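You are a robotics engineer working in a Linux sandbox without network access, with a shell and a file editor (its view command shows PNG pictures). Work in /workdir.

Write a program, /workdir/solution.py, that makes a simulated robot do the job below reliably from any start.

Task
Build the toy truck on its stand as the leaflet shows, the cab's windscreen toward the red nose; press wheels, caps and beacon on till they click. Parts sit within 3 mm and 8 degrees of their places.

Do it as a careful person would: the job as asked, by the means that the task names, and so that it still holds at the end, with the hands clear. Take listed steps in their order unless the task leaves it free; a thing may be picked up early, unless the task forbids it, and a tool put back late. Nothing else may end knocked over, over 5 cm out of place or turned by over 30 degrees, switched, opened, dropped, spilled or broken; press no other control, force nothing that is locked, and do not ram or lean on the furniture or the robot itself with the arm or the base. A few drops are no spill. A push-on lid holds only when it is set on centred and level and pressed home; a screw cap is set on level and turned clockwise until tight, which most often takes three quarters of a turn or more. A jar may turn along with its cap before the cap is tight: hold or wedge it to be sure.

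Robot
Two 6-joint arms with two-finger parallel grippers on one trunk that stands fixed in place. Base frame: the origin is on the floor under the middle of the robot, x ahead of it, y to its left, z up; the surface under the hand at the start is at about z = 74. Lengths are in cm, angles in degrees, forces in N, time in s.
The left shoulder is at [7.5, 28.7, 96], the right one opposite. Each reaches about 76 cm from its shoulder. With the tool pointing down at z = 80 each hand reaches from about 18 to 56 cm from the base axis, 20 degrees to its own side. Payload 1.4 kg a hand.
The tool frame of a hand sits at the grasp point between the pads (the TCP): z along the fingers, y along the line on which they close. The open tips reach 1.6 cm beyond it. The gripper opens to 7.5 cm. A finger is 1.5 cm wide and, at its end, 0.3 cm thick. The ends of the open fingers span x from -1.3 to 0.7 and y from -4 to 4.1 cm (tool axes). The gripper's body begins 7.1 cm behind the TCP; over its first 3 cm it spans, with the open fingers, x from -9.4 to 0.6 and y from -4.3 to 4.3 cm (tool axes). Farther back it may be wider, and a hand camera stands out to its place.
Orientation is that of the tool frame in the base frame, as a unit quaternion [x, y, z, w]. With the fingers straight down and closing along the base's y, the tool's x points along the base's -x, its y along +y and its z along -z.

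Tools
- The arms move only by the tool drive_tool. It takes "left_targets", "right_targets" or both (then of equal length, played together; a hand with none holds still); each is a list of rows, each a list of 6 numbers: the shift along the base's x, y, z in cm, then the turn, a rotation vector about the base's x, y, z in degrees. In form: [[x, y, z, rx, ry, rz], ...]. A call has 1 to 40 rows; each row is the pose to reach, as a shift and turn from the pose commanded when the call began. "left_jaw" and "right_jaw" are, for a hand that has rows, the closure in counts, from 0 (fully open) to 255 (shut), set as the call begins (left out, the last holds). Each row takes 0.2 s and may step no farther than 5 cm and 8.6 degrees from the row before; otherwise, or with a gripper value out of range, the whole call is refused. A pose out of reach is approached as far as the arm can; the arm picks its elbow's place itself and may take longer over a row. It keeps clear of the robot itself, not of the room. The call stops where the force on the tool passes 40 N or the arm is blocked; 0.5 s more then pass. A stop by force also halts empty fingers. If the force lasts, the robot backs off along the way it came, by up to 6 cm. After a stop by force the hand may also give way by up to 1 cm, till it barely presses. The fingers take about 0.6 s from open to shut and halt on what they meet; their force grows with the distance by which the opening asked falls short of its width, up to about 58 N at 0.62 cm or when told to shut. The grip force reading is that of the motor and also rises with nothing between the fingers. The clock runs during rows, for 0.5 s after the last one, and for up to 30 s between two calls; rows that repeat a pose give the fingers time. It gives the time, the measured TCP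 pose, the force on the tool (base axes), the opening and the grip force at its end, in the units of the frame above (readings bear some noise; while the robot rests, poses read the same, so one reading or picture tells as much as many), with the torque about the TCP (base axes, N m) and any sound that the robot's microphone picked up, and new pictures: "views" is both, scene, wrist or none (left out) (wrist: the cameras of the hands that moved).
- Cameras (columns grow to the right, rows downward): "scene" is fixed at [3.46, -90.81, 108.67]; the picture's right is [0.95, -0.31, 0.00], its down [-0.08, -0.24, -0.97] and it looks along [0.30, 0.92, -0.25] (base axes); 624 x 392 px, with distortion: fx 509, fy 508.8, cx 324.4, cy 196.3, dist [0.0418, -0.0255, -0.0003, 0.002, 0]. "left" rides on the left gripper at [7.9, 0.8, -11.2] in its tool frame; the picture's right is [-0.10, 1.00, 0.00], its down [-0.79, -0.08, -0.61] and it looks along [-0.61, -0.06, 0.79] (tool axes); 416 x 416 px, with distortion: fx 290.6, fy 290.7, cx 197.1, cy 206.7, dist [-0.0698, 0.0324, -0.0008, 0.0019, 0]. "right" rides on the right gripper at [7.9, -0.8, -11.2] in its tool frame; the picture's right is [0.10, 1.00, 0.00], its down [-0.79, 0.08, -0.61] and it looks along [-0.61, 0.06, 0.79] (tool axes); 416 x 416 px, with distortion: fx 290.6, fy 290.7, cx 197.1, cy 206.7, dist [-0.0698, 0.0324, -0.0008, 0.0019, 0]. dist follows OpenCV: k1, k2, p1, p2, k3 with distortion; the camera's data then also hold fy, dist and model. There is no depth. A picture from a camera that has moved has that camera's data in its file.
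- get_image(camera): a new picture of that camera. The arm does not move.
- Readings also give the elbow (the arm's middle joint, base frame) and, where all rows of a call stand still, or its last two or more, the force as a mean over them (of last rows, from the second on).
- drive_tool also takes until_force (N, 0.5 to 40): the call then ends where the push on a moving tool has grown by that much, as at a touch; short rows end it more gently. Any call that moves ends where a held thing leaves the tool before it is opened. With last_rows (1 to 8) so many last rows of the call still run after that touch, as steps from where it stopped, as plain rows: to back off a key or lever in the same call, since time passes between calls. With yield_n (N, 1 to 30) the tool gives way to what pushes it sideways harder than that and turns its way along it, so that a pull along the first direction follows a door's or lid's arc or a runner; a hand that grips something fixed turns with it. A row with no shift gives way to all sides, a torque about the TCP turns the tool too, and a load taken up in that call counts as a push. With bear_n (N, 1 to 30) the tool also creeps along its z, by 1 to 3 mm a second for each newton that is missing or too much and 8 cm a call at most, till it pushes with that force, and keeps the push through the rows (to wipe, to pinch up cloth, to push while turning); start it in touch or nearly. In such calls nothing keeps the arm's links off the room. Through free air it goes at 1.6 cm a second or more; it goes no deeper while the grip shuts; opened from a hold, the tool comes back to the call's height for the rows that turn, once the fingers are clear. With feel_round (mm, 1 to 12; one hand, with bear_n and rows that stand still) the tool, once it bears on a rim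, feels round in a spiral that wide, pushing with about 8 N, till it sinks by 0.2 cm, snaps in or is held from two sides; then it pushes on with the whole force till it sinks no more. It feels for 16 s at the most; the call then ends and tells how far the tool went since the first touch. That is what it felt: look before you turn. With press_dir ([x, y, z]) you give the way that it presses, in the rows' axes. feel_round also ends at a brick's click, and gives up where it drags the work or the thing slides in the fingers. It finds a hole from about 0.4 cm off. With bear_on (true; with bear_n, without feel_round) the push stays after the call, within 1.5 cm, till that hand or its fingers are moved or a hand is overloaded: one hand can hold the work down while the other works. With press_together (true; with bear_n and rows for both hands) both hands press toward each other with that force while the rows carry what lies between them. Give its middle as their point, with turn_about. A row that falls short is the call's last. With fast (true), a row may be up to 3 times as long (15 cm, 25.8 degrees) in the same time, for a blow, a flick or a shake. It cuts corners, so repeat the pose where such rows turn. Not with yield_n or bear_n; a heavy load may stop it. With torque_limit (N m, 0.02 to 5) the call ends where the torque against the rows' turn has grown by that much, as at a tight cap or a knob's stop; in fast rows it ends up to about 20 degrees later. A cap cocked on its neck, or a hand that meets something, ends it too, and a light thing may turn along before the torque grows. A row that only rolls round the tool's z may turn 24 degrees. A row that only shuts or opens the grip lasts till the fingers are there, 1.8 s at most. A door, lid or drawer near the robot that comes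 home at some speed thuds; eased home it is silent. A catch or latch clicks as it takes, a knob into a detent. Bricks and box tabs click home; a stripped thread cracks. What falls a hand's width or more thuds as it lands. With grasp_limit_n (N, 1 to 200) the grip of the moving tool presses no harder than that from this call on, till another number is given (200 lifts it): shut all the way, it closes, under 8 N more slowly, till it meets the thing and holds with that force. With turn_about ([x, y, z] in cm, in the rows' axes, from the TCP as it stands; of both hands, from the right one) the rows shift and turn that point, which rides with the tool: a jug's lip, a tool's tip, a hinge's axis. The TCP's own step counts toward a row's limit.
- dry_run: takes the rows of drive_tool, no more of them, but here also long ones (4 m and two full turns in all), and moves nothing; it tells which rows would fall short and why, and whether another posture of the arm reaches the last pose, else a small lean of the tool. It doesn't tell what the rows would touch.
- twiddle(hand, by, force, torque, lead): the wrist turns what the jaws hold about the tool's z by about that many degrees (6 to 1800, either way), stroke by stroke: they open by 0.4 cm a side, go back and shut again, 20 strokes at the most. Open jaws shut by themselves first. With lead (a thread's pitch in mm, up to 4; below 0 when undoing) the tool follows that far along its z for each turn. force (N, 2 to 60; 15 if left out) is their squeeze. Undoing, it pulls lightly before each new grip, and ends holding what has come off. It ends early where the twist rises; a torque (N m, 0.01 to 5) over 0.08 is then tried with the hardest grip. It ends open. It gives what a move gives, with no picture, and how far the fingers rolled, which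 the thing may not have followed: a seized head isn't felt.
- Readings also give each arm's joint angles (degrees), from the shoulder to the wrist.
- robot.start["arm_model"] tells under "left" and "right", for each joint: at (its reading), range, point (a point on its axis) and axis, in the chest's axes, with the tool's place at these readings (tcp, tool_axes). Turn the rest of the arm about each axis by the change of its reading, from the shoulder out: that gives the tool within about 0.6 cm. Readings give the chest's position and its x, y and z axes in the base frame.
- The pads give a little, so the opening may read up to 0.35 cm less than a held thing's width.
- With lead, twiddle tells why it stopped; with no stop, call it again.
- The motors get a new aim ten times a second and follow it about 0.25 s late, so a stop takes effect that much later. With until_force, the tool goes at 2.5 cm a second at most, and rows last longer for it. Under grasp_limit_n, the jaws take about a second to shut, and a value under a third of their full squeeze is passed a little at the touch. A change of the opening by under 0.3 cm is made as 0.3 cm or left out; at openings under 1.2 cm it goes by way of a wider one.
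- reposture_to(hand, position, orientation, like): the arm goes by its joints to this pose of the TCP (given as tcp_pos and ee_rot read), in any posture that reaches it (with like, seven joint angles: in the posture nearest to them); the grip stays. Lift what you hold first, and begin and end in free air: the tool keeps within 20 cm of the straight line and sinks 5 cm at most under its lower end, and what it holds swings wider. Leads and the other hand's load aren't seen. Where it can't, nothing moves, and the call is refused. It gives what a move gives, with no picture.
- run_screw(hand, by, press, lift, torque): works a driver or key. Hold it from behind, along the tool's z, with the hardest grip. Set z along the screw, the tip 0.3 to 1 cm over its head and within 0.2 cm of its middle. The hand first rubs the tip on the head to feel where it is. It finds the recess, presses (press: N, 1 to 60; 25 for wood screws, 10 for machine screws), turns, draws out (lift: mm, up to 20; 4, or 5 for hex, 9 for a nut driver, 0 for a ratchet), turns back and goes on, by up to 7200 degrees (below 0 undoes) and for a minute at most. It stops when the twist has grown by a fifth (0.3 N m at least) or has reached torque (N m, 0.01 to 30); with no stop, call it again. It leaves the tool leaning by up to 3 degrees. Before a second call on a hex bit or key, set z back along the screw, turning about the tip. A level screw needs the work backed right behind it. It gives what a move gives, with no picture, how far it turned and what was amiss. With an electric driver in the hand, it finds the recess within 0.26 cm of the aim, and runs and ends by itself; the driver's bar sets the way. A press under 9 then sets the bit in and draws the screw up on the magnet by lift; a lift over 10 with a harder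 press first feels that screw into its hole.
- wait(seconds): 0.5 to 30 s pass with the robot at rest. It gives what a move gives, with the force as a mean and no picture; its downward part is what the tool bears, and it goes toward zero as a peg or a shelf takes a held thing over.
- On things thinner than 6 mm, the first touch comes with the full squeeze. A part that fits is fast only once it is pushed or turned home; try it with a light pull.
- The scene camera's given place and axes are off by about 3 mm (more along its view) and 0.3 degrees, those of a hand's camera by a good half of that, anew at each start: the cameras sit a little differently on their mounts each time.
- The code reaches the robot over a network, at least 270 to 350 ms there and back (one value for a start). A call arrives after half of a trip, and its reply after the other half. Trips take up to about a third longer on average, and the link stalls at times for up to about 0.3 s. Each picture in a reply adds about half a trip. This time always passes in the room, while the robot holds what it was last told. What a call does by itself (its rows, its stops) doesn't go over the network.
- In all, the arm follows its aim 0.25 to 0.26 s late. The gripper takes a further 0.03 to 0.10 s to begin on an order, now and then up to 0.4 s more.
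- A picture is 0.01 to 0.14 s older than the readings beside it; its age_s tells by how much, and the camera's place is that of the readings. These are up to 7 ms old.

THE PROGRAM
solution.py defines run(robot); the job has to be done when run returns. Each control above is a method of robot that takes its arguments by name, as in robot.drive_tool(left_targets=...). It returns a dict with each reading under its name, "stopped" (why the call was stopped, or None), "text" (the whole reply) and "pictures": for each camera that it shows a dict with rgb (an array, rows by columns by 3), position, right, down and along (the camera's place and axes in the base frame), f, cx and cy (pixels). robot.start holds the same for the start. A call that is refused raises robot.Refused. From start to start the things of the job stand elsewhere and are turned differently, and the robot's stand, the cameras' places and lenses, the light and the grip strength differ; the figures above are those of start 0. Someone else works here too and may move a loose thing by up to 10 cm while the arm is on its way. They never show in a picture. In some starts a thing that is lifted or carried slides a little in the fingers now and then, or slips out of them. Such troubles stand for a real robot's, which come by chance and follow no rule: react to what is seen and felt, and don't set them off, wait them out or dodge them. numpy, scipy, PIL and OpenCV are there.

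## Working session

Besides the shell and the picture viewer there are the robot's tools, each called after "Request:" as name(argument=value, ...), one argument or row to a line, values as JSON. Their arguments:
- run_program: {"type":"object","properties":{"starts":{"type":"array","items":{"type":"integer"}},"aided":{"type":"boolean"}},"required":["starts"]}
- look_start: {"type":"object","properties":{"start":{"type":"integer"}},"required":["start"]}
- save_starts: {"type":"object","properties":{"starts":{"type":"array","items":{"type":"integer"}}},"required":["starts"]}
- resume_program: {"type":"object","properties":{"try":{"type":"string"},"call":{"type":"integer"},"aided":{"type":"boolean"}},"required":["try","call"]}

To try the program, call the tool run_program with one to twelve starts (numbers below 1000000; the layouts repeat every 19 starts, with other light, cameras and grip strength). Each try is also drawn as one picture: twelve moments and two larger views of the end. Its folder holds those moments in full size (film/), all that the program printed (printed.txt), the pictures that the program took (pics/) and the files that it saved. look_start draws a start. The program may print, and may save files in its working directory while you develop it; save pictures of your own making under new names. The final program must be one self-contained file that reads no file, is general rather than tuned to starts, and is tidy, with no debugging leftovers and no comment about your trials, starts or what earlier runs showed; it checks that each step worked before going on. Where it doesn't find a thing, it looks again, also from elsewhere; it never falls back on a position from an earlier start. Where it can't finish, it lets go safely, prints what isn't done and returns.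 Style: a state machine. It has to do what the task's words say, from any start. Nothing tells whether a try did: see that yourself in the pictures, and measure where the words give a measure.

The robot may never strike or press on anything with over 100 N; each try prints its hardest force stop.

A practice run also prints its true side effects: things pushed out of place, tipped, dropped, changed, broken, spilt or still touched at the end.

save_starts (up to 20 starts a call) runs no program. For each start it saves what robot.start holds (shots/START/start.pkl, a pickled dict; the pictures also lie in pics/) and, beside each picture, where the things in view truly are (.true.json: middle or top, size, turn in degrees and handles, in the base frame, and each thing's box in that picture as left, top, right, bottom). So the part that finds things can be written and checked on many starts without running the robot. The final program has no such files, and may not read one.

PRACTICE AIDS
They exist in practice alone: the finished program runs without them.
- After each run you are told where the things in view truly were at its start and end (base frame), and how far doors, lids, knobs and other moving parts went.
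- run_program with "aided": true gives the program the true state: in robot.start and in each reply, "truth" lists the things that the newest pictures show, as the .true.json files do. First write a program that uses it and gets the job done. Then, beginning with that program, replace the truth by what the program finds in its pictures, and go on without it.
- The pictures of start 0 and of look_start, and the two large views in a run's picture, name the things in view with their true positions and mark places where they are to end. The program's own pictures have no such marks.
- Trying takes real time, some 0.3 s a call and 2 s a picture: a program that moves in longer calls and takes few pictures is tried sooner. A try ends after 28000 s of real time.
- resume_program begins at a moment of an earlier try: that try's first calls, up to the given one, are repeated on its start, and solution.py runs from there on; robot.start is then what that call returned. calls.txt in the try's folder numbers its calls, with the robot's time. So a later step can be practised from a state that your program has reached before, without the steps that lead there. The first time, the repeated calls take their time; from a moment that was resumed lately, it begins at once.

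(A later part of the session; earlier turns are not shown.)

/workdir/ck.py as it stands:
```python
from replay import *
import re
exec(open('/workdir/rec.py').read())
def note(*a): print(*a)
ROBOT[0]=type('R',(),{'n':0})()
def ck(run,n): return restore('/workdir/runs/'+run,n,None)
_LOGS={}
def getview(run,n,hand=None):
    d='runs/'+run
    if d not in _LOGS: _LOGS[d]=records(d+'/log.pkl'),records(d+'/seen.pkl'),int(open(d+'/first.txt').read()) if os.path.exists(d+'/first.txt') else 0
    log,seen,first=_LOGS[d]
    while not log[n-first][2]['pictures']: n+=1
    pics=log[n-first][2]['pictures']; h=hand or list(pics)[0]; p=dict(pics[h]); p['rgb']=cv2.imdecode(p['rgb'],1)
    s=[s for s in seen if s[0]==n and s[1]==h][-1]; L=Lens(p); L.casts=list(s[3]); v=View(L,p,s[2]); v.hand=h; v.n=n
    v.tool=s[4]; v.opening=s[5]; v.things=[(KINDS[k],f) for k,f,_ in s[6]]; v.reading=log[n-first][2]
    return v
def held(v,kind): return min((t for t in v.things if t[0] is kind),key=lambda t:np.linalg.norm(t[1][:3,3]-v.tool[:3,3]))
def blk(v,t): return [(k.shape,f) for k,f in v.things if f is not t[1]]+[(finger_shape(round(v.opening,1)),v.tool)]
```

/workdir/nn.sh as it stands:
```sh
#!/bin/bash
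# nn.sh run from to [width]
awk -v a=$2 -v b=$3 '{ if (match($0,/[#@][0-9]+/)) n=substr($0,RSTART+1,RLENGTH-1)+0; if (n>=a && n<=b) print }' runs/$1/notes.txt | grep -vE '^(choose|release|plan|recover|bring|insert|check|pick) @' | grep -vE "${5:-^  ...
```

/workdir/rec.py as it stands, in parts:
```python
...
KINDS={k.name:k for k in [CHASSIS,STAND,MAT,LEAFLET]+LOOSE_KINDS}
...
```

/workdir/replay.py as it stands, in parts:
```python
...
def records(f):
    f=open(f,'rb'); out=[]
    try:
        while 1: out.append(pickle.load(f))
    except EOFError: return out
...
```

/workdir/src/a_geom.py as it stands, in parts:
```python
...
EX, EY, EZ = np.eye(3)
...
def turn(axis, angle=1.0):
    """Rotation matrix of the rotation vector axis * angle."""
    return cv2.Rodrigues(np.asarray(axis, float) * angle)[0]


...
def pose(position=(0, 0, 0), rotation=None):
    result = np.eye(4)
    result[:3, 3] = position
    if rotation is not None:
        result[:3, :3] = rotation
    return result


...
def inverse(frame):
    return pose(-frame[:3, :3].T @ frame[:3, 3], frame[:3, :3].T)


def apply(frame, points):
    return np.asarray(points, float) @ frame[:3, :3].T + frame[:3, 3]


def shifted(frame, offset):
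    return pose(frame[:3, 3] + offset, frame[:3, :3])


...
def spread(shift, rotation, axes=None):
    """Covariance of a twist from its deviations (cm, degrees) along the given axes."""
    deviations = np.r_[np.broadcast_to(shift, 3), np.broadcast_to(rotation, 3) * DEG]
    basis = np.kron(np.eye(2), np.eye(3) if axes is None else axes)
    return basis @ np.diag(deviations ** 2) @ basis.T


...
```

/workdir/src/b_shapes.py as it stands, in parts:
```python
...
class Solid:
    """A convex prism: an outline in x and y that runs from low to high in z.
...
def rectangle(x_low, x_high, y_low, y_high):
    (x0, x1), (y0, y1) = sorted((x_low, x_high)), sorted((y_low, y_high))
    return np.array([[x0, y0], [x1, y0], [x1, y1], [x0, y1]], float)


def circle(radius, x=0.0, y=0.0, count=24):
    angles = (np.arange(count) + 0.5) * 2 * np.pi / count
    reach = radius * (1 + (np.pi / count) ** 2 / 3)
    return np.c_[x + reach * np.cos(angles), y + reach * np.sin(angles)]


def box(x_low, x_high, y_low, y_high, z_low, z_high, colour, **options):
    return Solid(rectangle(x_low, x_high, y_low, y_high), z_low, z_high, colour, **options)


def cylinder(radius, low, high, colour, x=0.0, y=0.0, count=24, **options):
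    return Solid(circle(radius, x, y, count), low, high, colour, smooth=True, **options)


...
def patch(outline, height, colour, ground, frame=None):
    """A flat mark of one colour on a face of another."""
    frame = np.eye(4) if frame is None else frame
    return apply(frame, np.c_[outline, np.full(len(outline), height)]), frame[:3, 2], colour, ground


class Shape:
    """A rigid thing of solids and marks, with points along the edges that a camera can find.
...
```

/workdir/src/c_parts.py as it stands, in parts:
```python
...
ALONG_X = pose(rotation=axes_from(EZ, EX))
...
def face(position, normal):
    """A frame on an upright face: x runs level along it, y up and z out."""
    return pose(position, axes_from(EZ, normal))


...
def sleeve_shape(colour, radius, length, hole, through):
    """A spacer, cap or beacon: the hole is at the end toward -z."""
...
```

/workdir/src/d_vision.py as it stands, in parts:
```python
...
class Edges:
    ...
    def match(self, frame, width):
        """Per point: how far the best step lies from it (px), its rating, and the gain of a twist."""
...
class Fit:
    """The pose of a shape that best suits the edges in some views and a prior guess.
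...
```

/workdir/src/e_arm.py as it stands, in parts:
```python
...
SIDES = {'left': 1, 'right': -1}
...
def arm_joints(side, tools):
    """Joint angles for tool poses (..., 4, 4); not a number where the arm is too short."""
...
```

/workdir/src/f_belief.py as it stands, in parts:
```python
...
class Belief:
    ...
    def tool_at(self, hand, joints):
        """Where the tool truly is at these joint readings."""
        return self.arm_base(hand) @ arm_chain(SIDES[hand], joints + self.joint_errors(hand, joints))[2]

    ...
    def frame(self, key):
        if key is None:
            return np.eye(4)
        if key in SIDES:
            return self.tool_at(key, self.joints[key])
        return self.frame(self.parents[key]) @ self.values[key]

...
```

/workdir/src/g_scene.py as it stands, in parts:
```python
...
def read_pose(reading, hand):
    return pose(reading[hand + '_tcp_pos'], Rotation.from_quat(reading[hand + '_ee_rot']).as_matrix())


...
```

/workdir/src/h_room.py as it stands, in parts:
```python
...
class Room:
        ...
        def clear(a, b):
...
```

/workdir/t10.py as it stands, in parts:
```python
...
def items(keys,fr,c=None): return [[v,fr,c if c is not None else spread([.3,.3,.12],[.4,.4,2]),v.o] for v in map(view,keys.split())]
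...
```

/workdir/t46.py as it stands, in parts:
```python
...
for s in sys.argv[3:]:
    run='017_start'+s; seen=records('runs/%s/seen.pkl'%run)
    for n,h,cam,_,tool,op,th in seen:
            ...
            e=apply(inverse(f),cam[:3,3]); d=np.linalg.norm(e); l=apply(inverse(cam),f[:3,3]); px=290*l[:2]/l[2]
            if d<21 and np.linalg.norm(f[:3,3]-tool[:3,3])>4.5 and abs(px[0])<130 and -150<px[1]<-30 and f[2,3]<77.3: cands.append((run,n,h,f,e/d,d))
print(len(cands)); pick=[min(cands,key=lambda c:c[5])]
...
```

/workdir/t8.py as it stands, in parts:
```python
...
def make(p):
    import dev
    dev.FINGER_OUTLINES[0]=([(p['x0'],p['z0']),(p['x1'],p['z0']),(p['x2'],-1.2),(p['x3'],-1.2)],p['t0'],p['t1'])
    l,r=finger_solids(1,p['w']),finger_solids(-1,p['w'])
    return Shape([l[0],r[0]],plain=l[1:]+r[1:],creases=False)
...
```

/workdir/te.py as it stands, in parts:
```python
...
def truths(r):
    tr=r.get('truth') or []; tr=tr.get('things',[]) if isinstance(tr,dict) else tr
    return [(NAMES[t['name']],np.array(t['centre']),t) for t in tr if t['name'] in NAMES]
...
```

View /workdir/v/a.png

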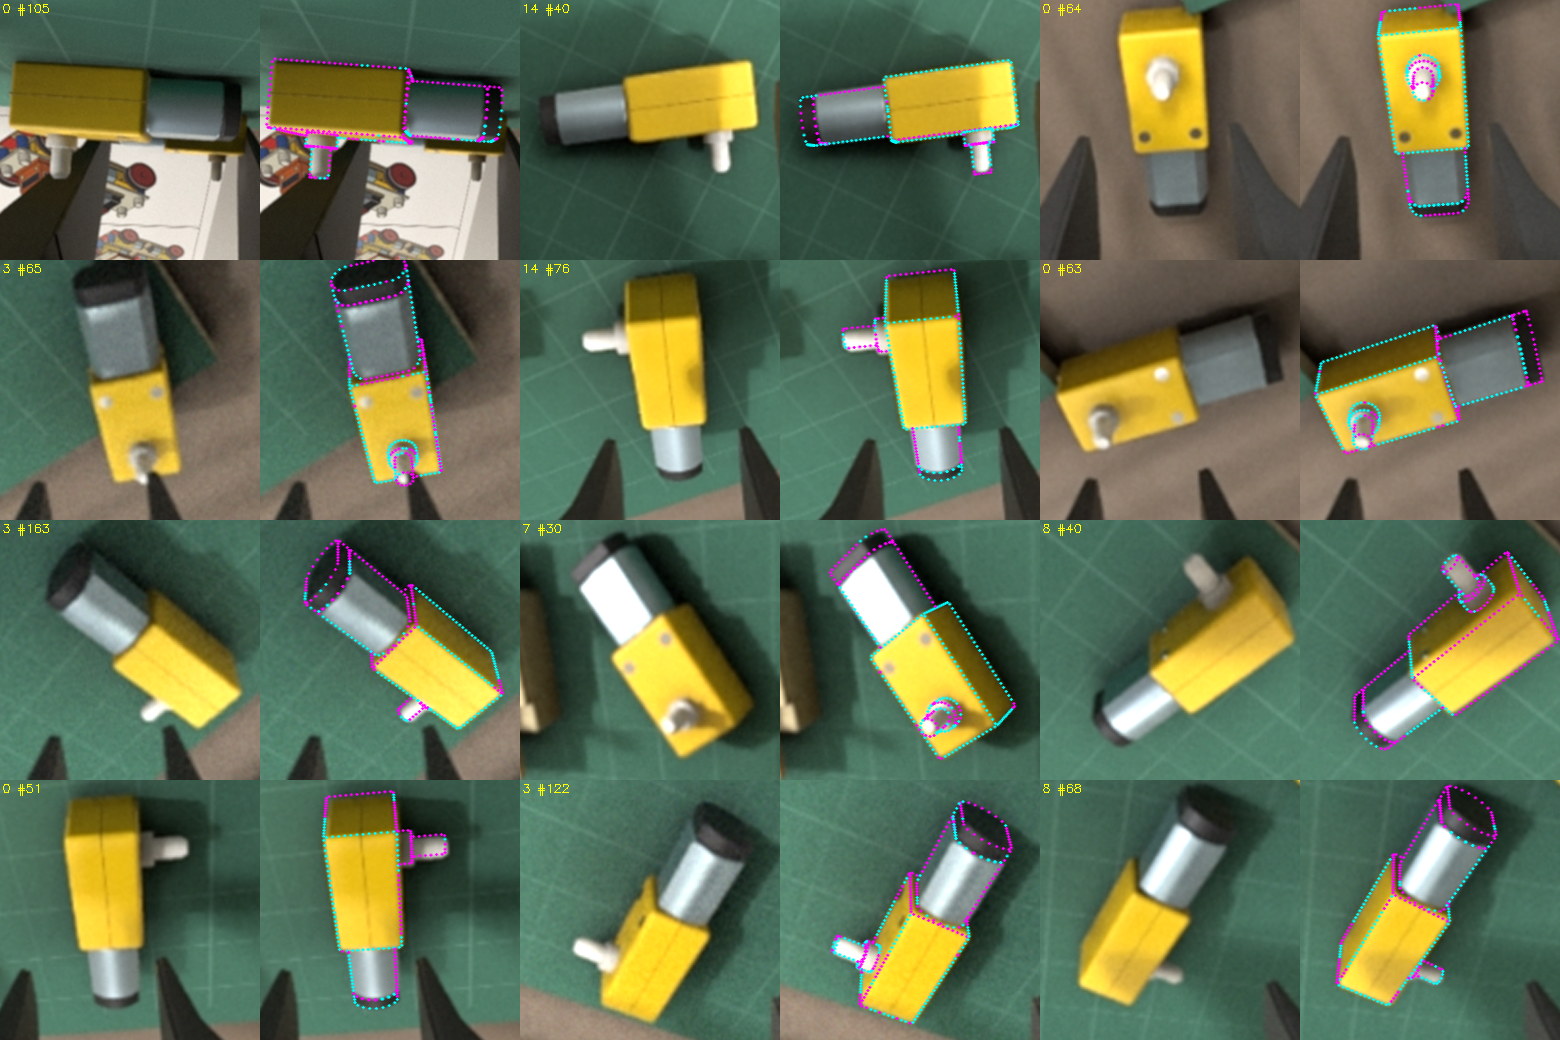

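```bash
cd /workdir && export OMP_NUM_THREADS=1 OPENBLAS_NUM_THREADS=1; sed -n 7,33p src/b_shapes.py; cat > t47.py <<'E'
# fit shape parameters by scanning the mean match over many logged close views
from ck import *
import sys
def motor(x0=-0.55,x1=3.15,y=1.1,z=0.93,r=1.0,flat=0.72,xb=-2.75,xe=-3.15,ax=2.06,tip=2.25,col=1.33):
    can = circle(r, count=28); can[:, 1] = can[:, 1].clip(-flat, flat); can = can[np.sort(ConvexHull(can).vertices)]
    return Shape([box(x0,x1,-y,y,-z,z,'yellow'),Solid(can,xb,x0,'grey',smooth=True,frame=ALONG_X),Solid(can,xe,xb,'black',smooth=True,frame=ALONG_X),
      cylinder(0.44,z,col,'any',ax,count=12),cylinder(0.26,col,tip,'any',ax,count=12)],step=0.15)
def wheel(r=2.1,rr=2.03,t=0.52,w=0.78):
    hole = patch(circle(0.28, count=16), 0, 'any', 'red', pose((0, 0, -w), turn(EX, np.pi)))
    return Shape([cylinder(r,-t,t,'black',count=48),cylinder(rr,t,w,'red',count=48),cylinder(rr,-w,-t,'red',count=48)],[hole],creases=False)
def spacer(r=0.65,l=2.3): return sleeve_shape('blue',r,l,0.27,True)
def cap(r=0.65,l=1.4): return sleeve_shape('white',r,l,0.25,False)
def beacon(r=0.8,l=1.8): return sleeve_shape('green',r,l,0.25,False)
def cab(x=2.0,y=2.3,z=1.8,wy=1.9,w0=0.1,w1=1.55,s0=0.1,s1=1.6,h0=0.2,h1=1.4,pt=2.55,px=0.0):
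    marks = [patch(rectangle(-wy, wy, w0, w1), 0, 'any', 'orange', face((x, 0, 0), EX))]
    for side in (1, -1): marks.append(patch(rectangle(-side*s0,-side*s1,h0,h1), 0, 'any', 'orange',face((0, side*y, 0), side * EY)))
    return Shape([box(-x,x,-y,y,-z,z,'orange'), cylinder(0.24,z,pt,'any',px,count=12)], marks)
def battery(x=2.3,y=1.3,z=0.8,b=0.73): return Shape([box(lo,hi,-y,y,-z,z,c) for lo,hi,c in ((-x,-b,'black'),(-b,b,'white'),(b,x,'black'))])
import inspect
for name in sys.argv[1].split(','):
    kind=KINDS[name]; make=globals()[name]; P={k:p.default for k,p in inspect.signature(make).parameters.items()}; cands=[]
    for s in sys.argv[2:]:
        run='017_start'+s
        for n,h,cam,_,tool,op,th in records('runs/%s/seen.pkl'%run):
            for k,f,tk in th:
                if k!=name or not tk: continue
                e=apply(inverse(f),cam[:3,3]); d=np.linalg.norm(e); l=apply(inverse(cam),f[:3,3]); px=290*l[:2]/l[2]
                if d<(21 if name in('motor','wheel','spacer','cap') else 27) and np.linalg.norm(f[:3,3]-tool[:3,3])>4.5 and abs(px[0])<160 and -170<px[1]<-20 and f[2,3]<77.3 and apply(f,kind.shape.corners)[:,2].min()>74.9: cands.append((run,n,h,f,e/d,d))
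    pick=[min(cands,key=lambda c:c[5])]
    while len(pick)<min(36,len(cands)): pick.append(max(cands,key=lambda c:min(np.linalg.norm(c[4]-p[4]) for p in pick)-0.01*c[5]))
    V=[]
    for run,n,h,f,e,d in pick:
        v=getview(run,n,h); t=min((t for t in v.things if t[0] is kind),key=lambda t:np.abs(t[1]-f).sum()); V.append((v,f,blk(v,t)))
    _LOGS.clear()
    def score(P):
        sh=make(**P); out=[]
        for v,f,o in V:
            low=apply(f,sh.corners)[:,2].min(); g=shifted(f,(75.1-low)*EZ) if abs(low-75.1)<.3 else f
            ft=Fit(sh,g,spread([.15,.15,.04],[.7,.7,3]),[v],o,(1.5,0.9)); out.append(ft.quality+ft.match-0.005*ft.surprise)
        return np.mean(out)
    print(name,len(V),'start %.3f'%score(P),flush=True)
    for it in range(2):
        for k in P:
            xs=np.array([-2,-1,0,1,2])*(0.05 if it==0 else 0.03); ys=[score({**P,k:P[k]+x}) for x in xs]; c=np.polyfit(xs,ys,2)
            P[k]=round(P[k]+(np.clip(-c[1]/2/c[0],xs[0],xs[-1]) if c[0]<0 else xs[np.argmax(ys)]),3)
        print('  ',{k:float(v) for k,v in P.items()},'%.3f'%score(P),flush=True)
E
(timeout 560 python3 t47.py motor,spacer,cap 0 3 8 7 14 > /tmp/a.txt 2>&1 &); timeout 560 python3 t47.py beacon,battery,cab,wheel 0 3 8 2 6; sleep 5; cat /tmp/a.txt
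```

```text
class Solid:
    """A convex prism: an outline in x and y that runs from low to high in z.

    high may give a height for each corner, which makes the top slope.
    """

    def __init__(self, outline, low, high, colour, top=None, smooth=False, frame=None, taper=1.0):
        outline = np.asarray(outline, float)
        middle = outline.mean(axis=0)
        count = len(outline)
        frame = np.eye(4) if frame is None else frame
        lower = np.c_[outline, np.full(count, low)]
        upper = np.c_[middle + (outline - middle) * taper, np.broadcast_to(high, count)]
        self.corners = apply(frame, np.r_[lower, upper])
        lower, upper = self.corners[:count], self.corners[count:]
        sides = unit(np.cross(np.roll(lower, -1, axis=0) - lower, upper - lower))
        roof = unit(np.cross(upper[1] - upper[0], upper[2] - upper[0]))
        normals = np.r_[sides, [-frame[:3, 2], roof]]
        anchors = np.r_[lower, [lower[0], upper[0]]]
        self.planes = np.c_[normals, -(normals * anchors).sum(axis=1)]
        self.colours = [colour] * (count + 1) + [top or colour]
        self.edges = []
        for i in range(count):
            j = (i + 1) % count
            self.edges += [(lower[i], lower[j], i, count, True), (upper[j], upper[i], i, count + 1, True),
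                           (lower[j], upper[j], i, j, not smooth)]

Traceback (most recent call last):
  File "/workdir/t47.py", line 34, in <module>
    _LOGS.clear()
    ^^^^^
NameError: name '_LOGS' is not definedTraceback (most recent call last):
  File "/workdir/t47.py", line 34, in <module>
    _LOGS.clear()
    ^^^^^
NameError: name '_LOGS' is not defined
```

```bash
cd /workdir && export OMP_NUM_THREADS=1 OPENBLAS_NUM_THREADS=1; sed -i 's/    _LOGS.clear()//' t47.py; (timeout 560 python3 t47.py motor,spacer,cap 0 3 8 7 14 > /tmp/a.txt 2>&1 &); timeout 560 python3 t47.py beacon,battery,cab,wheel 0 3 8 2 6; sleep 20; cat /tmp/a.txt
```

```text
beacon 1 start 1.199
   {'r': 0.752, 'l': 1.7} 1.431
   {'r': 0.741, 'l': 1.64} 1.563
battery 36 start 1.360
   {'x': 2.245, 'y': 1.296, 'z': 0.777, 'b': 0.713} 1.436
   {'x': 2.27, 'y': 1.289, 'z': 0.788, 'b': 0.711} 1.479
cab 36 start 1.268
   {'x': 1.965, 'y': 2.29, 'z': 1.776, 'wy': 1.873, 'w0': 0.106, 'w1': 1.45, 's0': 0.165, 's1': 1.516, 'h0': 0.225, 'h1': 1.396, 'pt': 2.65, 'px': 0.0} 1.378
   {'x': 1.968, 'y': 2.295, 'z': 1.773, 'wy': 1.873, 'w0': 0.107, 'w1': 1.442, 's0': 0.105, 's1': 1.546, 'h0': 0.165, 'h1': 1.4, 'pt': 2.71, 'px': 0.01} 1.405
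wheel 36 start 1.516
   {'r': 2.0, 'rr': 2.012, 't': 0.615, 'w': 0.782} 1.617
   {'r': 2.029, 'rr': 2.007, 't': 0.67, 'w': 0.782} 1.650
motor 36 start 1.327
   {'x0': -0.502, 'x1': 3.109, 'y': 1.062, 'z': 0.93, 'r': 1.024, 'flat': 0.748, 'xb': -2.65, 'xe': -3.05, 'ax': 2.058, 'tip': 2.15, 'col': 1.329} 1.451
   {'x0': -0.52, 'x1': 3.127, 'y': 1.058, 'z': 0.925, 'r': 1.012, 'flat': 0.758, 'xb': -2.636, 'xe': -3.099, 'ax': 2.058, 'tip': 2.191, 'col': 1.33} 1.481
spacer 35 start 1.719
   {'r': 0.638, 'l': 2.262} 1.829
   {'r': 0.638, 'l': 2.262} 1.829
cap 36 start 1.420
   {'r': 0.638, 'l': 1.303} 1.497
   {'r': 0.64, 'l': 1.317} 1.501
```

```bash
cd /workdir && export OMP_NUM_THREADS=1 OPENBLAS_NUM_THREADS=1; cat > /tmp/q.py <<'E'
from te import *
import collections
S=collections.defaultdict(collections.Counter)
for s in (0,2,3,6,8):
    for n,kw,r in records('runs/017_start%d/log.pkl'%s):
        tr=r.get('truth') or []; tr=tr.get('things',[]) if isinstance(tr,dict) else tr
        for t in tr: S[t['name']][(str(t.get('size')),t['centre'][2])]+=1
for k,v in S.items(): print(k,v.most_common(4))
E
PYTHONPATH=. python3 /tmp/q.py | cut -c1-250; sed -i 's/d<21 and/d<27 and/' t46.py; python3 t46.py beacon 6 0 2 3 6 8 1 7 9
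```

```text
41Traceback (most recent call last):
  File "/tmp/q.py", line 1, in <module>
    from te import *
  File "/workdir/te.py", line 2, in <module>
    from ck import *
  File "/workdir/ck.py", line 1, in <module>
    from replay import *
  File "/workdir/replay.py", line 1, in <module>
    from dev import *
  File "/workdir/dev.py", line 3, in <module>
    for _f in SRC: exec(compile(open(_f).read(),_f,'exec'))
                   ~~~~^^^^^^^^^^^^^^^^^^^^^^^^^^^^^^^^^^^^
  File "/workdir/src/a_geom.py", line 9, in <module>
    import cv2
ModuleNotFoundError: No module named 'cv2'
```

View /workdir/v/a.png

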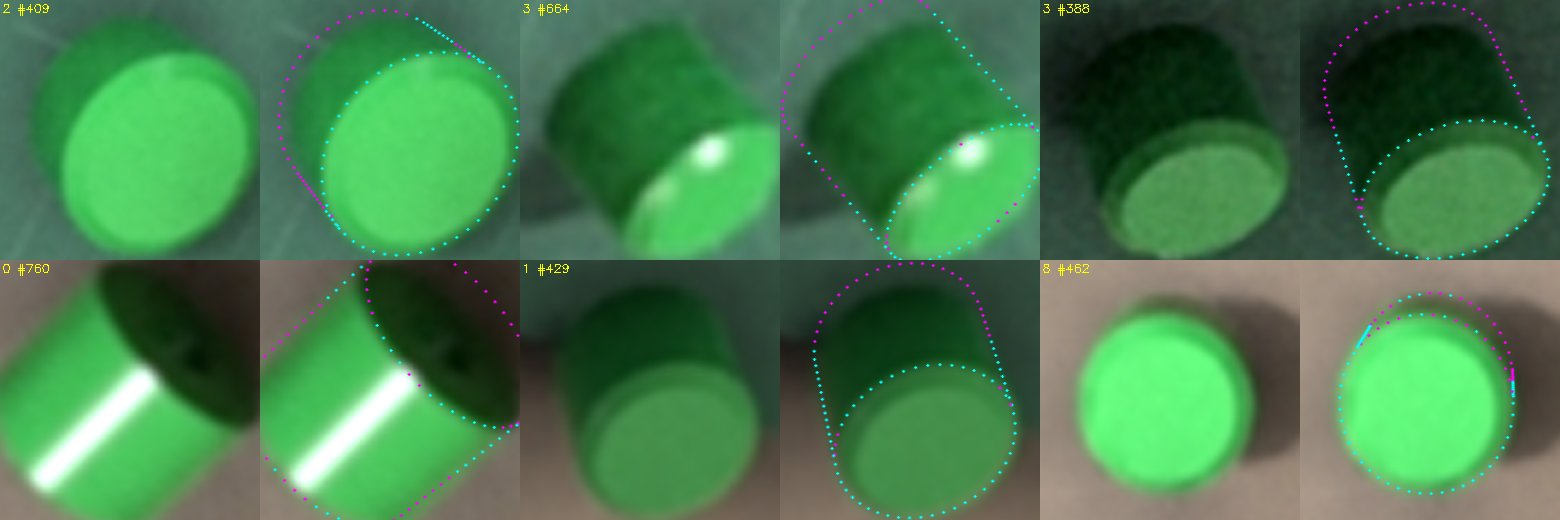

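```bash
cd /workdir && export OMP_NUM_THREADS=1 OPENBLAS_NUM_THREADS=1; cp /tmp/q.py t48.py; python3 t48.py | cut -c1-250; sed -i 's/def beacon(r=0.8,l=1.8).*/def beacon(r=0.8,l=1.4,t=0.12,rt=0.66): return Shape([cylinder(r,0.9-t-l,0.9-t,"green"),cylinder(rt,0.9-t,0.9,"green")],step=0.12)/; s/and apply(f,kind.shape.corners)\[:,2\].min()>74.9//; s/low=apply(f,sh.corners)\[:,2\].min(); g=.*/low=apply(f,sh.corners)[:,2].min(); lv=75.1 if low>74.6 else 74.0; g=v.camera[:3,3]; g=shifted(f,(f[:3,3]-g)*(lv-low)\/(f[2,3]-g[2]))/' t47.py; python3 t47.py beacon 2 3 6 8 1 7 9
```

```text
drive motor [(('[6.3, 2.2, 3.2]', 78.2), 14053), (('[6.3, 2.2, 3.2]', 76.7), 1616), (('[6.3, 2.2, 3.2]', 76.2), 274), (('[6.3, 2.2, 3.2]', 75.6), 140)]
spacer [(('[1.3, 1.3, 2.3]', 78.2), 6595), (('[1.3, 1.3, 2.3]', 76.2), 6507), (('[1.3, 1.3, 2.3]', 75.1), 1332), (('[1.3, 1.3, 2.3]', 78.3), 729)]
truck deck [(('[18.6, 5.6, 1.0]', 76.6), 2460), (('[18.6, 5.6, 1.0]', 79.9), 1647), (('[18.6, 5.6, 1.0]', 81.3), 5), (('[18.6, 5.6, 1.0]', 81.2), 4)]
truck cab [(('[4.0, 4.6, 4.4]', 77.3), 4143)]
battery pack [(('[4.6, 2.6, 1.7]', 75.9), 4143)]
bottle cap wheel [(('[4.2, 4.2, 1.6]', 78.2), 10395), (('[4.2, 4.2, 1.6]', 75.9), 3315), (('[4.2, 4.2, 1.6]', 74.8), 1142), (('[4.2, 4.2, 1.6]', 77.2), 267)]
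post cap [(('[1.3, 1.3, 1.4]', 75.8), 2105), (('[1.3, 1.3, 1.4]', 80.5), 1174), (('[1.3, 1.3, 1.4]', 74.9), 770), (('[1.3, 1.3, 1.4]', 74.7), 639)]
beacon 36 start 1.551
   {'r': 0.793, 'l': 1.438, 't': 0.02, 'rt': 0.76} 1.615
   {'r': 0.783, 'l': 1.41, 't': -0.04, 'rt': 0.739} 1.663
```

```bash
cd /workdir && sed -n 1,110p src/a_geom.py | grep -v '^$' | sed -n 1,100p | grep -A7 -E "^def (axes_from|spread|swing|twist_between|angle_between|shifted|about)" | grep -v '^--' | head -60; sed -n 95,112p src/b_shapes.py; cat ed.py
```

```text
def shifted(frame, offset):
    return pose(frame[:3, 3] + offset, frame[:3, :3])
def twisted(frame, twist):
    """The frame shifted by twist[:3] and turned about its origin by twist[3:], in base axes."""
    return pose(frame[:3, 3] + twist[:3], turn(twist[3:]) @ frame[:3, :3])
def twist_between(start, end):
    return np.r_[end[:3, 3] - start[:3, 3], rotvec(end[:3, :3] @ start[:3, :3].T)]
def about(point, rotation):
    """The motion that turns space about a point."""
    return pose(point - rotation @ point, rotation)
def swing(source, target):
    """The least rotation that takes one direction into another."""
    axis = np.cross(source, target)
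    angle = np.arctan2(np.linalg.norm(axis), np.dot(source, target))
    if np.linalg.norm(axis) < 1e-9:
        axis = np.cross(source, np.eye(3)[np.argmin(np.abs(source))])
    return turn(unit(axis), angle)
def axes_from(y_axis, z_axis):
    """Rotation with the given y axis and a z axis as near as may be to the given one."""
    y_axis = unit(y_axis)
    x_axis = unit(np.cross(y_axis, z_axis))
    return np.column_stack([x_axis, y_axis, np.cross(x_axis, y_axis)])
def angle_between(a, b):
    return np.arccos(np.clip(np.dot(unit(a), unit(b)), -1, 1))
def spread(shift, rotation, axes=None):
    """Covariance of a twist from its deviations (cm, degrees) along the given axes."""
    deviations = np.r_[np.broadcast_to(shift, 3), np.broadcast_to(rotation, 3) * DEG]
    basis = np.kron(np.eye(2), np.eye(3) if axes is None else axes)
    return basis @ np.diag(deviations ** 2) @ basis.T
def ramp(value, zero, one):
    return np.clip((value - zero) / (one - zero), 0, 1)
            lines += [(a, b, normal, normal, colour, ground, True)
                      for a, b in zip(outline, np.roll(outline, -1, axis=0))]
        rows = []
        for index, (a, b, left, right, left_colour, right_colour, sharp) in enumerate(lines):
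            length = np.linalg.norm(b - a)
            count = max(1, int(round(length / step)))
            for share in (np.arange(count) + 0.5) / count:
                rows.append([*(a + share * (b - a)), *((b - a) / length), *left, *right,
                             COLOURS.index(left_colour), COLOURS.index(right_colour), sharp,
                             length / count / step, index >= solid_lines])
        rows = self.without_seams(np.array(rows, float).reshape(-1, 17))
        self.points, self.tangents, self.left, self.right = (rows[:, i:i + 3] for i in (0, 3, 6, 9))
        self.colours = rows[:, 12:14].astype(int)
        self.sharp = rows[:, 14] > 0
        self.weights = np.minimum(rows[:, 15], 1)
        self.telling = rows[:, 16] > 0
        cloud = np.r_[self.corners, self.points]
        self.cloud = cloud[np.unique(np.round(cloud / 0.22), axis=0, return_index=True)[1]]
import glob
def path(f): return f if f.startswith('/') else glob.glob('/workdir/src/'+f+'*')[0]
def sub(f,a,b):
    f=path(f); s=open(f).read(); assert s.count(a)==1,(f,s.count(a),a); open(f,'w').write(s.replace(a,b))
def between(f,a,b,new):
    f=path(f); s=open(f).read(); assert s.count(a)==1,(f,s.count(a),a); i=s.index(a); j=s.index(b,i) if b else len(s); open(f,'w').write(s[:i]+new+s[j:])
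```

```bash
cd /workdir && export OMP_NUM_THREADS=1 OPENBLAS_NUM_THREADS=1; python3 tab.py wheel 017 | cut -c1-175 | grep -vE "pecks 1 .*sits[0-9.-]+/[0-9.]+; snap; sits[0-9.-]+/[0-9.]+$"; python3 tab.py wheel 017 | wc -l; ./nn.sh 017_start14 170 190 150
```

```text
017_0 @204 whe r 4.2 z0.1,0.0 to48,-10 pecks 4 0.08,-0.03>-0.10,-0.10|1.09 -0.07,0.03>-0.03,0.10|0.59 sits0.23/0.3; snap; sits0.02/0.2
017_0 @252 whe l 4.2 z0.2,0.0 to38,2 pecks 6 0.04,-0.00>0.08,0.05|0.74 -0.05,-0.01>-0.05,0.08|0.72 @287 insert: not go in
017_0 @293 whe l 4.2 z0.1,-0.0 to38,3 pecks 6 0.01,-0.06>0.07,0.07|0.78 -0.08,0.00>-0.02,-0.04|0.46 sits0.21/0.5; snap; sits0.04/0.5
017_0 @352 whe l 4.2 z0.2,0.0 to38,-10 pecks 2 -0.02,-0.01>-0.06,-0.10|0.73 -0.01,-0.00>-0.00,0.00|0.41 sits0.27/2.4; snap; sits0.02/0.3
017_1 @321 whe r 4.2 z0.2,-0.0 to43,-8 pecks 3 -0.04,0.01>-0.03,0.02|0.72 -0.04,-0.08>0.03,0.05|0.52 sits0.23/0.3; snap; sits0.02/0.3
017_14 @182 whe r 4.2 z0.1,0.0 to53,-14 pecks 2 -0.05,-0.03>0.10,-0.06|0.71 0.05,0.07>-0.24,-1.11|1.42 @206 insert: was held up
017_14 @213 whe r 4.2 z0.1,0.0 to53,-14 pecks 1 0.03,-0.04>0.08,-0.07|0.36 @230 check: in its place
017_14 @316 whe r 4.2 z0.2,0.2 to53,-2 pecks 2 -0.05,-0.01>-0.05,0.04|1.01 -0.02,-0.00>0.05,-0.01|0.43 sits0.18/1.0; snap; sits0.02/1.0; @346 study: be seen clearly
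017_2 @206 whe r 4.2 z-0.1,0.0 to43,-15 pecks 0  @209 pick: was held up
017_2 @280 whe l 4.2 z0.4,-0.0 to33,-14 pecks 0  @286 bring: the left hand
017_2 @292 whe l 4.2 z0.4,-0.0 to33,-14 pecks 2 0.03,0.04>-0.09,-0.11|0.75 -0.05,-0.03>-0.02,-0.06|0.57 sits0.28/1.2; snap; sits0.02/0.2
017_3 @321 whe l 4.2 z0.2,0.0 to33,-4 pecks 2 -0.04,0.02>-0.09,-0.01|0.80 0.00,0.04>0.00,-0.06|0.50 sits0.30/1.5; snap; sits0.01/0.1
017_6 @304 whe l 4.2 z0.2,0.0 to48,13 pecks 6 0.04,0.00>-0.02,0.05|0.70 -0.11,-0.00>-0.08,0.06|0.73 @334 insert: not go in
017_6 @340 whe l 4.2 z0.1,-0.3 to48,13 pecks 4 0.04,0.01>0.04,-0.05|0.79 -0.00,0.12>0.01,0.14|0.48 sits0.19/0.4; snap; sits0.03/0.3
017_8 @272 whe l 4.2 z0.3,-0.2 to53,3 pecks 2 -0.02,0.02>-0.02,-0.11|0.90 -0.06,0.02>0.07,0.03|0.61 sits-0.86/1.4; snap; sits0.02/0.4
33
 I jaws #174 4.07 
put_down @176 wheel right
study @181 wheel right
 move wheel right w 4.2 cost 0.1 z [0. -0.09 -1.] [0.1 0. -0.99] from [33.8 -35.1 77.1] to [52.7 -14.5 78.2] seat
 I jaws #186 4.07 
```

```bash
cd /workdir && export OMP_NUM_THREADS=1 OPENBLAS_NUM_THREADS=1; ./nn.sh 017_start14 158 169 170 XXX; python3 show.py 017_start14 4 1.4 70,40,350,320 161 163 +165 +190
```

```text
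 #158 r mot:53,69/53/0 dec:82,96/72/0 whe:38,81/4/0! whe:66,88/15/0 cap:87,100/31/0
 #159 r cha:53,79/96/1 sta:71,95/52/0 mot:58,83/21/1 mot:54,80/43/3 mot:51,67/51/1 dec:78,91/132/1
 #160 r cha:52,78/86/1 sta:64,88/41/0 mot:36,84/8/3 mot:50,77/40/2 mot:51,70/42/1 dec:74,91/61/0
 #161 r cha:53,78/89/2 sta:67,88/43/0 mot:44,76/12/1 mot:51,78/40/2 mot:49,66/42/0 dec:71,91/63/1
 #162 r cha:52,77/87/1 sta:70,89/43/1 mot:41,80/16/1 mot:53,82/42/1 mot:50,67/42/0 dec:72,92/61/0
 I mouth motor #162 off [0.05 -0.03 0.78] ang [-0.2 -0. 0.] F [-2. 4. -1.] w 1.78 
 #163 r cha:51,76/83/0 sta:69,91/39/1 mot:35,82/10/0 mot:54,82/39/1 mot:59,76/41/0 dec:65,93/44/0
 I adv #163 off [-0.01 0.07 0.13] ang [-0.1 -0. -0.] F [2. -4. 0.] w 1.78 
 #164 r cha:51,77/81/1 sta:65,92/38/1 mot:29,78/9/0 mot:52,83/40/1 mot:60,77/40/0 dec:67,94/42/0
 I adv #164 off [0. 0.04 -0.08] ang [-0. -0. 0.1] F [1. -4. 0.] w 1.78 
 I in #164 off [0. 0.04 -0.08] ang [-0. -0. 0.1] F [1. -4. 0.] w 1.78 
 #166 r cha:51,80/94/1 sta:70,90/46/0 mot:41,80/36/0 mot:54,81/45/1 mot:70,86/73/1 dec:78,91/127/0
 I sits motor #166 off [0.03 0.02 -0.08] ang [1. -0.8 0.2] F [-1. 1. -1.] w 2.40 
study @166 wheel right
 #168 l whe:46,85/7/0 whe:68,85/30/0 whe:49,84/14/0 whe:61,80/29/1
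 move wheel right w 4.2 cost 4.0 z [-0.43 0.58 -0.69] [-0. 0.71 -0.71] from [29.4 21.3 75.8] to [33.8 -35.4 77.3] rest
```

View /workdir/v/a.png

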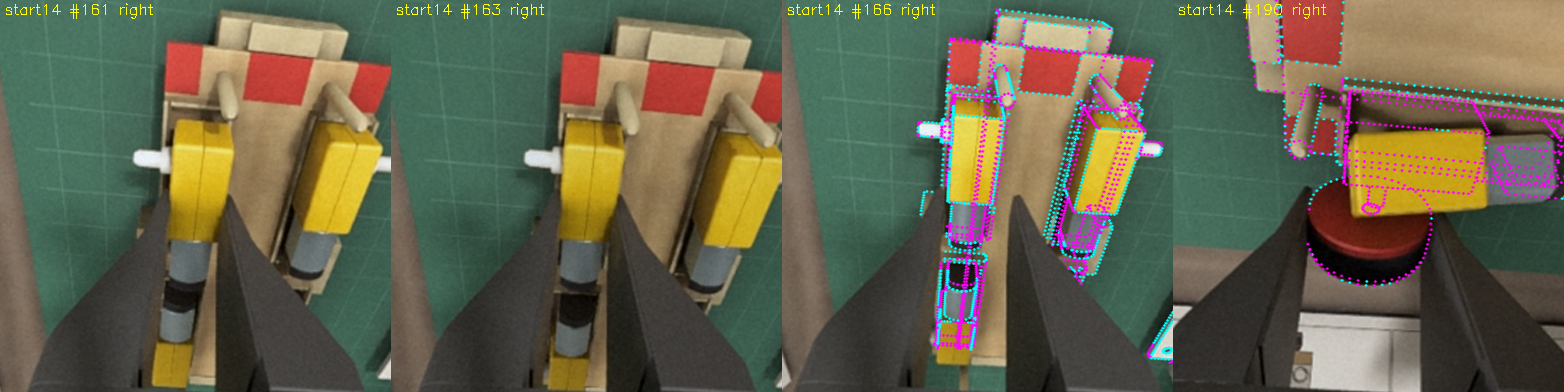

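```bash
cd /workdir && export OMP_NUM_THREADS=1 OPENBLAS_NUM_THREADS=1; ./nn.sh 017_start14 186 190 170 XXX; python3 - <<'E'
from te import *
log=records('runs/017_start14/log.pkl')
for n in (189,190):
    nm,kw,r=log[n]; print(n,nm,np.array(kw['right_targets'])[-14:].round(1).tolist(),r['right_tcp_pos'],r['right_ft_force'],[(k,c.tolist()) for k,c,_ in truths(r) if k in('motor','wheel') and c[2]>77])
E
python3 show.py 017_start14 3 1.2 - +188 +189 +190
```

```text
 I jaws #186 4.07 
 #187 r whe:71,94/31/1 spa:73,96/49/0 spa:91,100/14/0 bea:84,100/20/0 cap:97,100/10/0 cap:75,98/12/0
 #188 r whe:73,96/41/0 spa:72,93/50/0 spa:98,100/17/0 cap:73,99/26/0
 #189 r cha:56,88/62/12 sta:48,63/16/1 mot:26,65/7/2 mot:14,31/13/2! whe:31,84/17/0
 #190 r cha:57,87/65/6 sta:43,64/15/2 mot:41,82/8/1 mot:47,63/19/1 mot:7,15/6/1! whe:31,78/12/0
189 drive_tool [[11.3, 5.2, 4.5, -0.7, 0.7, 33.6], [12.9, 6.4, 4.6, -1.1, 0.7, 39.3], [14.4, 7.8, 4.6, -1.4, 0.7, 44.9], [15.7, 9.3, 4.5, -1.7, 0.7, 50.6], [16.8, 10.9, 4.4, -2.1, 0.7, 56.2], [17.9, 12.6, 4.2, -2.5, 0.6, 61.8], [18.7, 14.3, 4.0, -2.9, 0.5, 67.4], [19.5, 16.0, 3.7, -3.4, 0.4, 73.1], [20.0, 17.8, 3.3, -3.9, 0.3, 78.7], [20.4, 19.6, 2.9, -4.4, 0.2, 84.3], [20.6, 21.5, 2.5, -4.9, -0.0, 89.9], [20.6, 21.4, -0.5, -4.9, -0.0, 89.9], [20.6, 21.4, -0.5, -4.9, -0.0, 89.9], [20.6, 21.4, -0.5, -4.9, -0.0, 89.9]] [54.36, -14.3, 80.55] [4.9, 1.2, -0.4] [('motor', [51.7, -12.6, 78.2]), ('motor', [51.2, -4.3, 78.2]), ('motor', [44.6, -4.3, 78.2]), ('motor', [44.6, -12.7, 78.2]), ('wheel', [54.0, -14.9, 79.8])]
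190 drive_tool [[0.4, -0.0, -1.3, 0.3, -0.6, -0.0], [0.1, 0.1, -1.3, 0.3, -0.5, -0.0], [-0.2, 0.1, -1.3, 0.3, -0.5, -0.0], [-0.4, 0.2, -1.3, 0.3, -0.5, -0.0], [-0.4, 0.2, -1.3, 0.3, -0.5, -0.0]] [54.01, -14.14, 79.1] [5.3, 1.6, -1.5] [('motor', [51.7, -12.5, 78.1]), ('motor', [51.2, -4.3, 78.2]), ('motor', [44.6, -4.3, 78.2]), ('motor', [44.6, -12.7, 78.2]), ('wheel', [53.8, -14.9, 78.3])]
```

View /workdir/v/a.png

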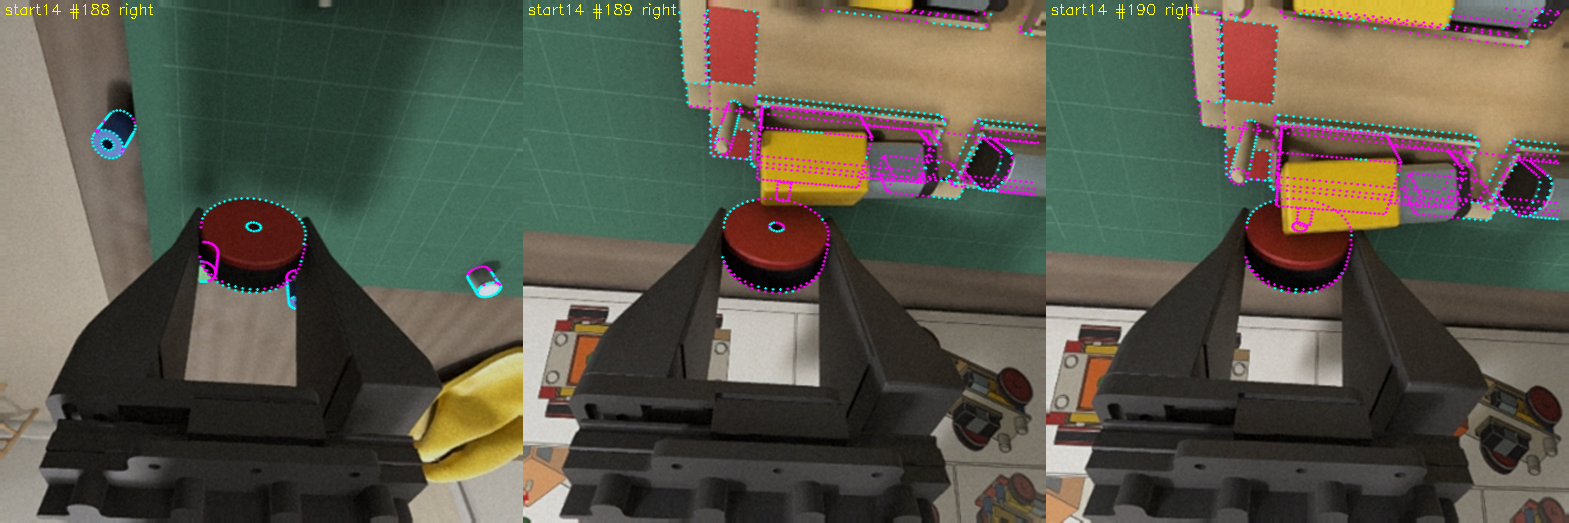

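```bash
cd /workdir && export OMP_NUM_THREADS=1 OPENBLAS_NUM_THREADS=1; cat > t49.py <<'E'
from ck import *
import sys
R={'bring':[],'pick':[],'squeeze':[]}
for d in sorted(glob.glob('runs/%s*'%sys.argv[1])):
    run=d[5:]; log=records(d+'/log.pkl'); seen=records(d+'/seen.pkl')
    for l in open(d+'/notes.txt'):
        m=re.match(r'(bring|pick|squeeze) @(\d+)',l)
        if not m: continue
        n=int(m[2]); job,st=ck(run,n); s=next((s for s in seen if s[0]>n),None)
        if not s or s[0]>n+3: continue
        k,h,cam,_,tool,op,th=s; r=log[k][2]; kw=log[k][1]
        if r['stopped'] or k!=n+1 or h+'_targets' not in kw: continue
        j=arm_joints(SIDES[h],read_pose(r,h)); pred=job.scene.belief.tool_at(h,j); mat0=job.scene.frame(job.scene.mat); mat1=[f for kk,f,_ in th if kk=='mat'][0]
        cal=(mat0@inverse(mat1)@tool)[:3,3]-pred[:3,3]; trk=read_pose(r,h)[:3,3]-job.hands[h].command[:3,3]-kw[h+'_targets'][-1][:3]
        R[m[1]].append((np.linalg.norm(cal+trk),run[4:],k,cal,trk))
for k,v in R.items():
    v.sort(key=lambda x:-x[0]); print(k,len(v),'total',np.percentile([x[0] for x in v],[50,90,99]),'cal',np.percentile([np.linalg.norm(x[3]) for x in v],[50,90,99]),'trk',np.percentile([np.linalg.norm(x[4]) for x in v],[50,90,99]))
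    for x in v[:5]: print('  ',*x[1:])
E
python3 t49.py 017
```

```text
bring 162 total [0.24 0.41 0.54] cal [0.1  0.18 0.25] trk [0.2  0.34 0.47]
   start0 534 [ 0.1   0.13 -0.02] [0.47 0.3  0.18]
   start14 189 [-0.31 -0.11 -0.07] [-0.21 -0.06 -0.1 ]
   start14 113 [-0.11 -0.18 -0.03] [-0.18 -0.05 -0.33]
   start1 451 [-0.03  0.17  0.01] [0.26 0.24 0.07]
   start8 364 [-0.01 -0.03 -0.04] [-0.25  0.18 -0.29]
pick 227 total [0.19 0.29 0.39] cal [0.09 0.17 0.3 ] trk [0.16 0.26 0.37]
   start1 213 [-0.02 -0.39  0.01] [-0.11 -0.06  0.1 ]
   start14 64 [-0.12 -0.22 -0.13] [-0.13  0.02 -0.12]
   start0 467 [ 0.08 -0.08 -0.06] [ 0.27 -0.02 -0.1 ]
   start0 528 [0.15 0.13 0.  ] [0.17 0.01 0.13]
   start8 127 [ 0.   -0.12 -0.01] [-0.19 -0.14  0.17]
squeeze 24 total [0.27 0.35 0.39] cal [0.12 0.18 0.22] trk [0.17 0.26 0.32]
   start14 336 [-0.01 -0.06  0.07] [ 0.21 -0.03  0.26]
   start8 252 [ 0.11 -0.19  0.04] [ 0.08 -0.02  0.21]
   start8 216 [ 0.08 -0.17  0.02] [ 0.17 -0.06  0.09]
   start1 299 [-0.05  0.14 -0.04] [-0.16  0.08 -0.08]
   start6 462 [-0.02 -0.09  0.05] [ 0.13 -0.06  0.21]
```

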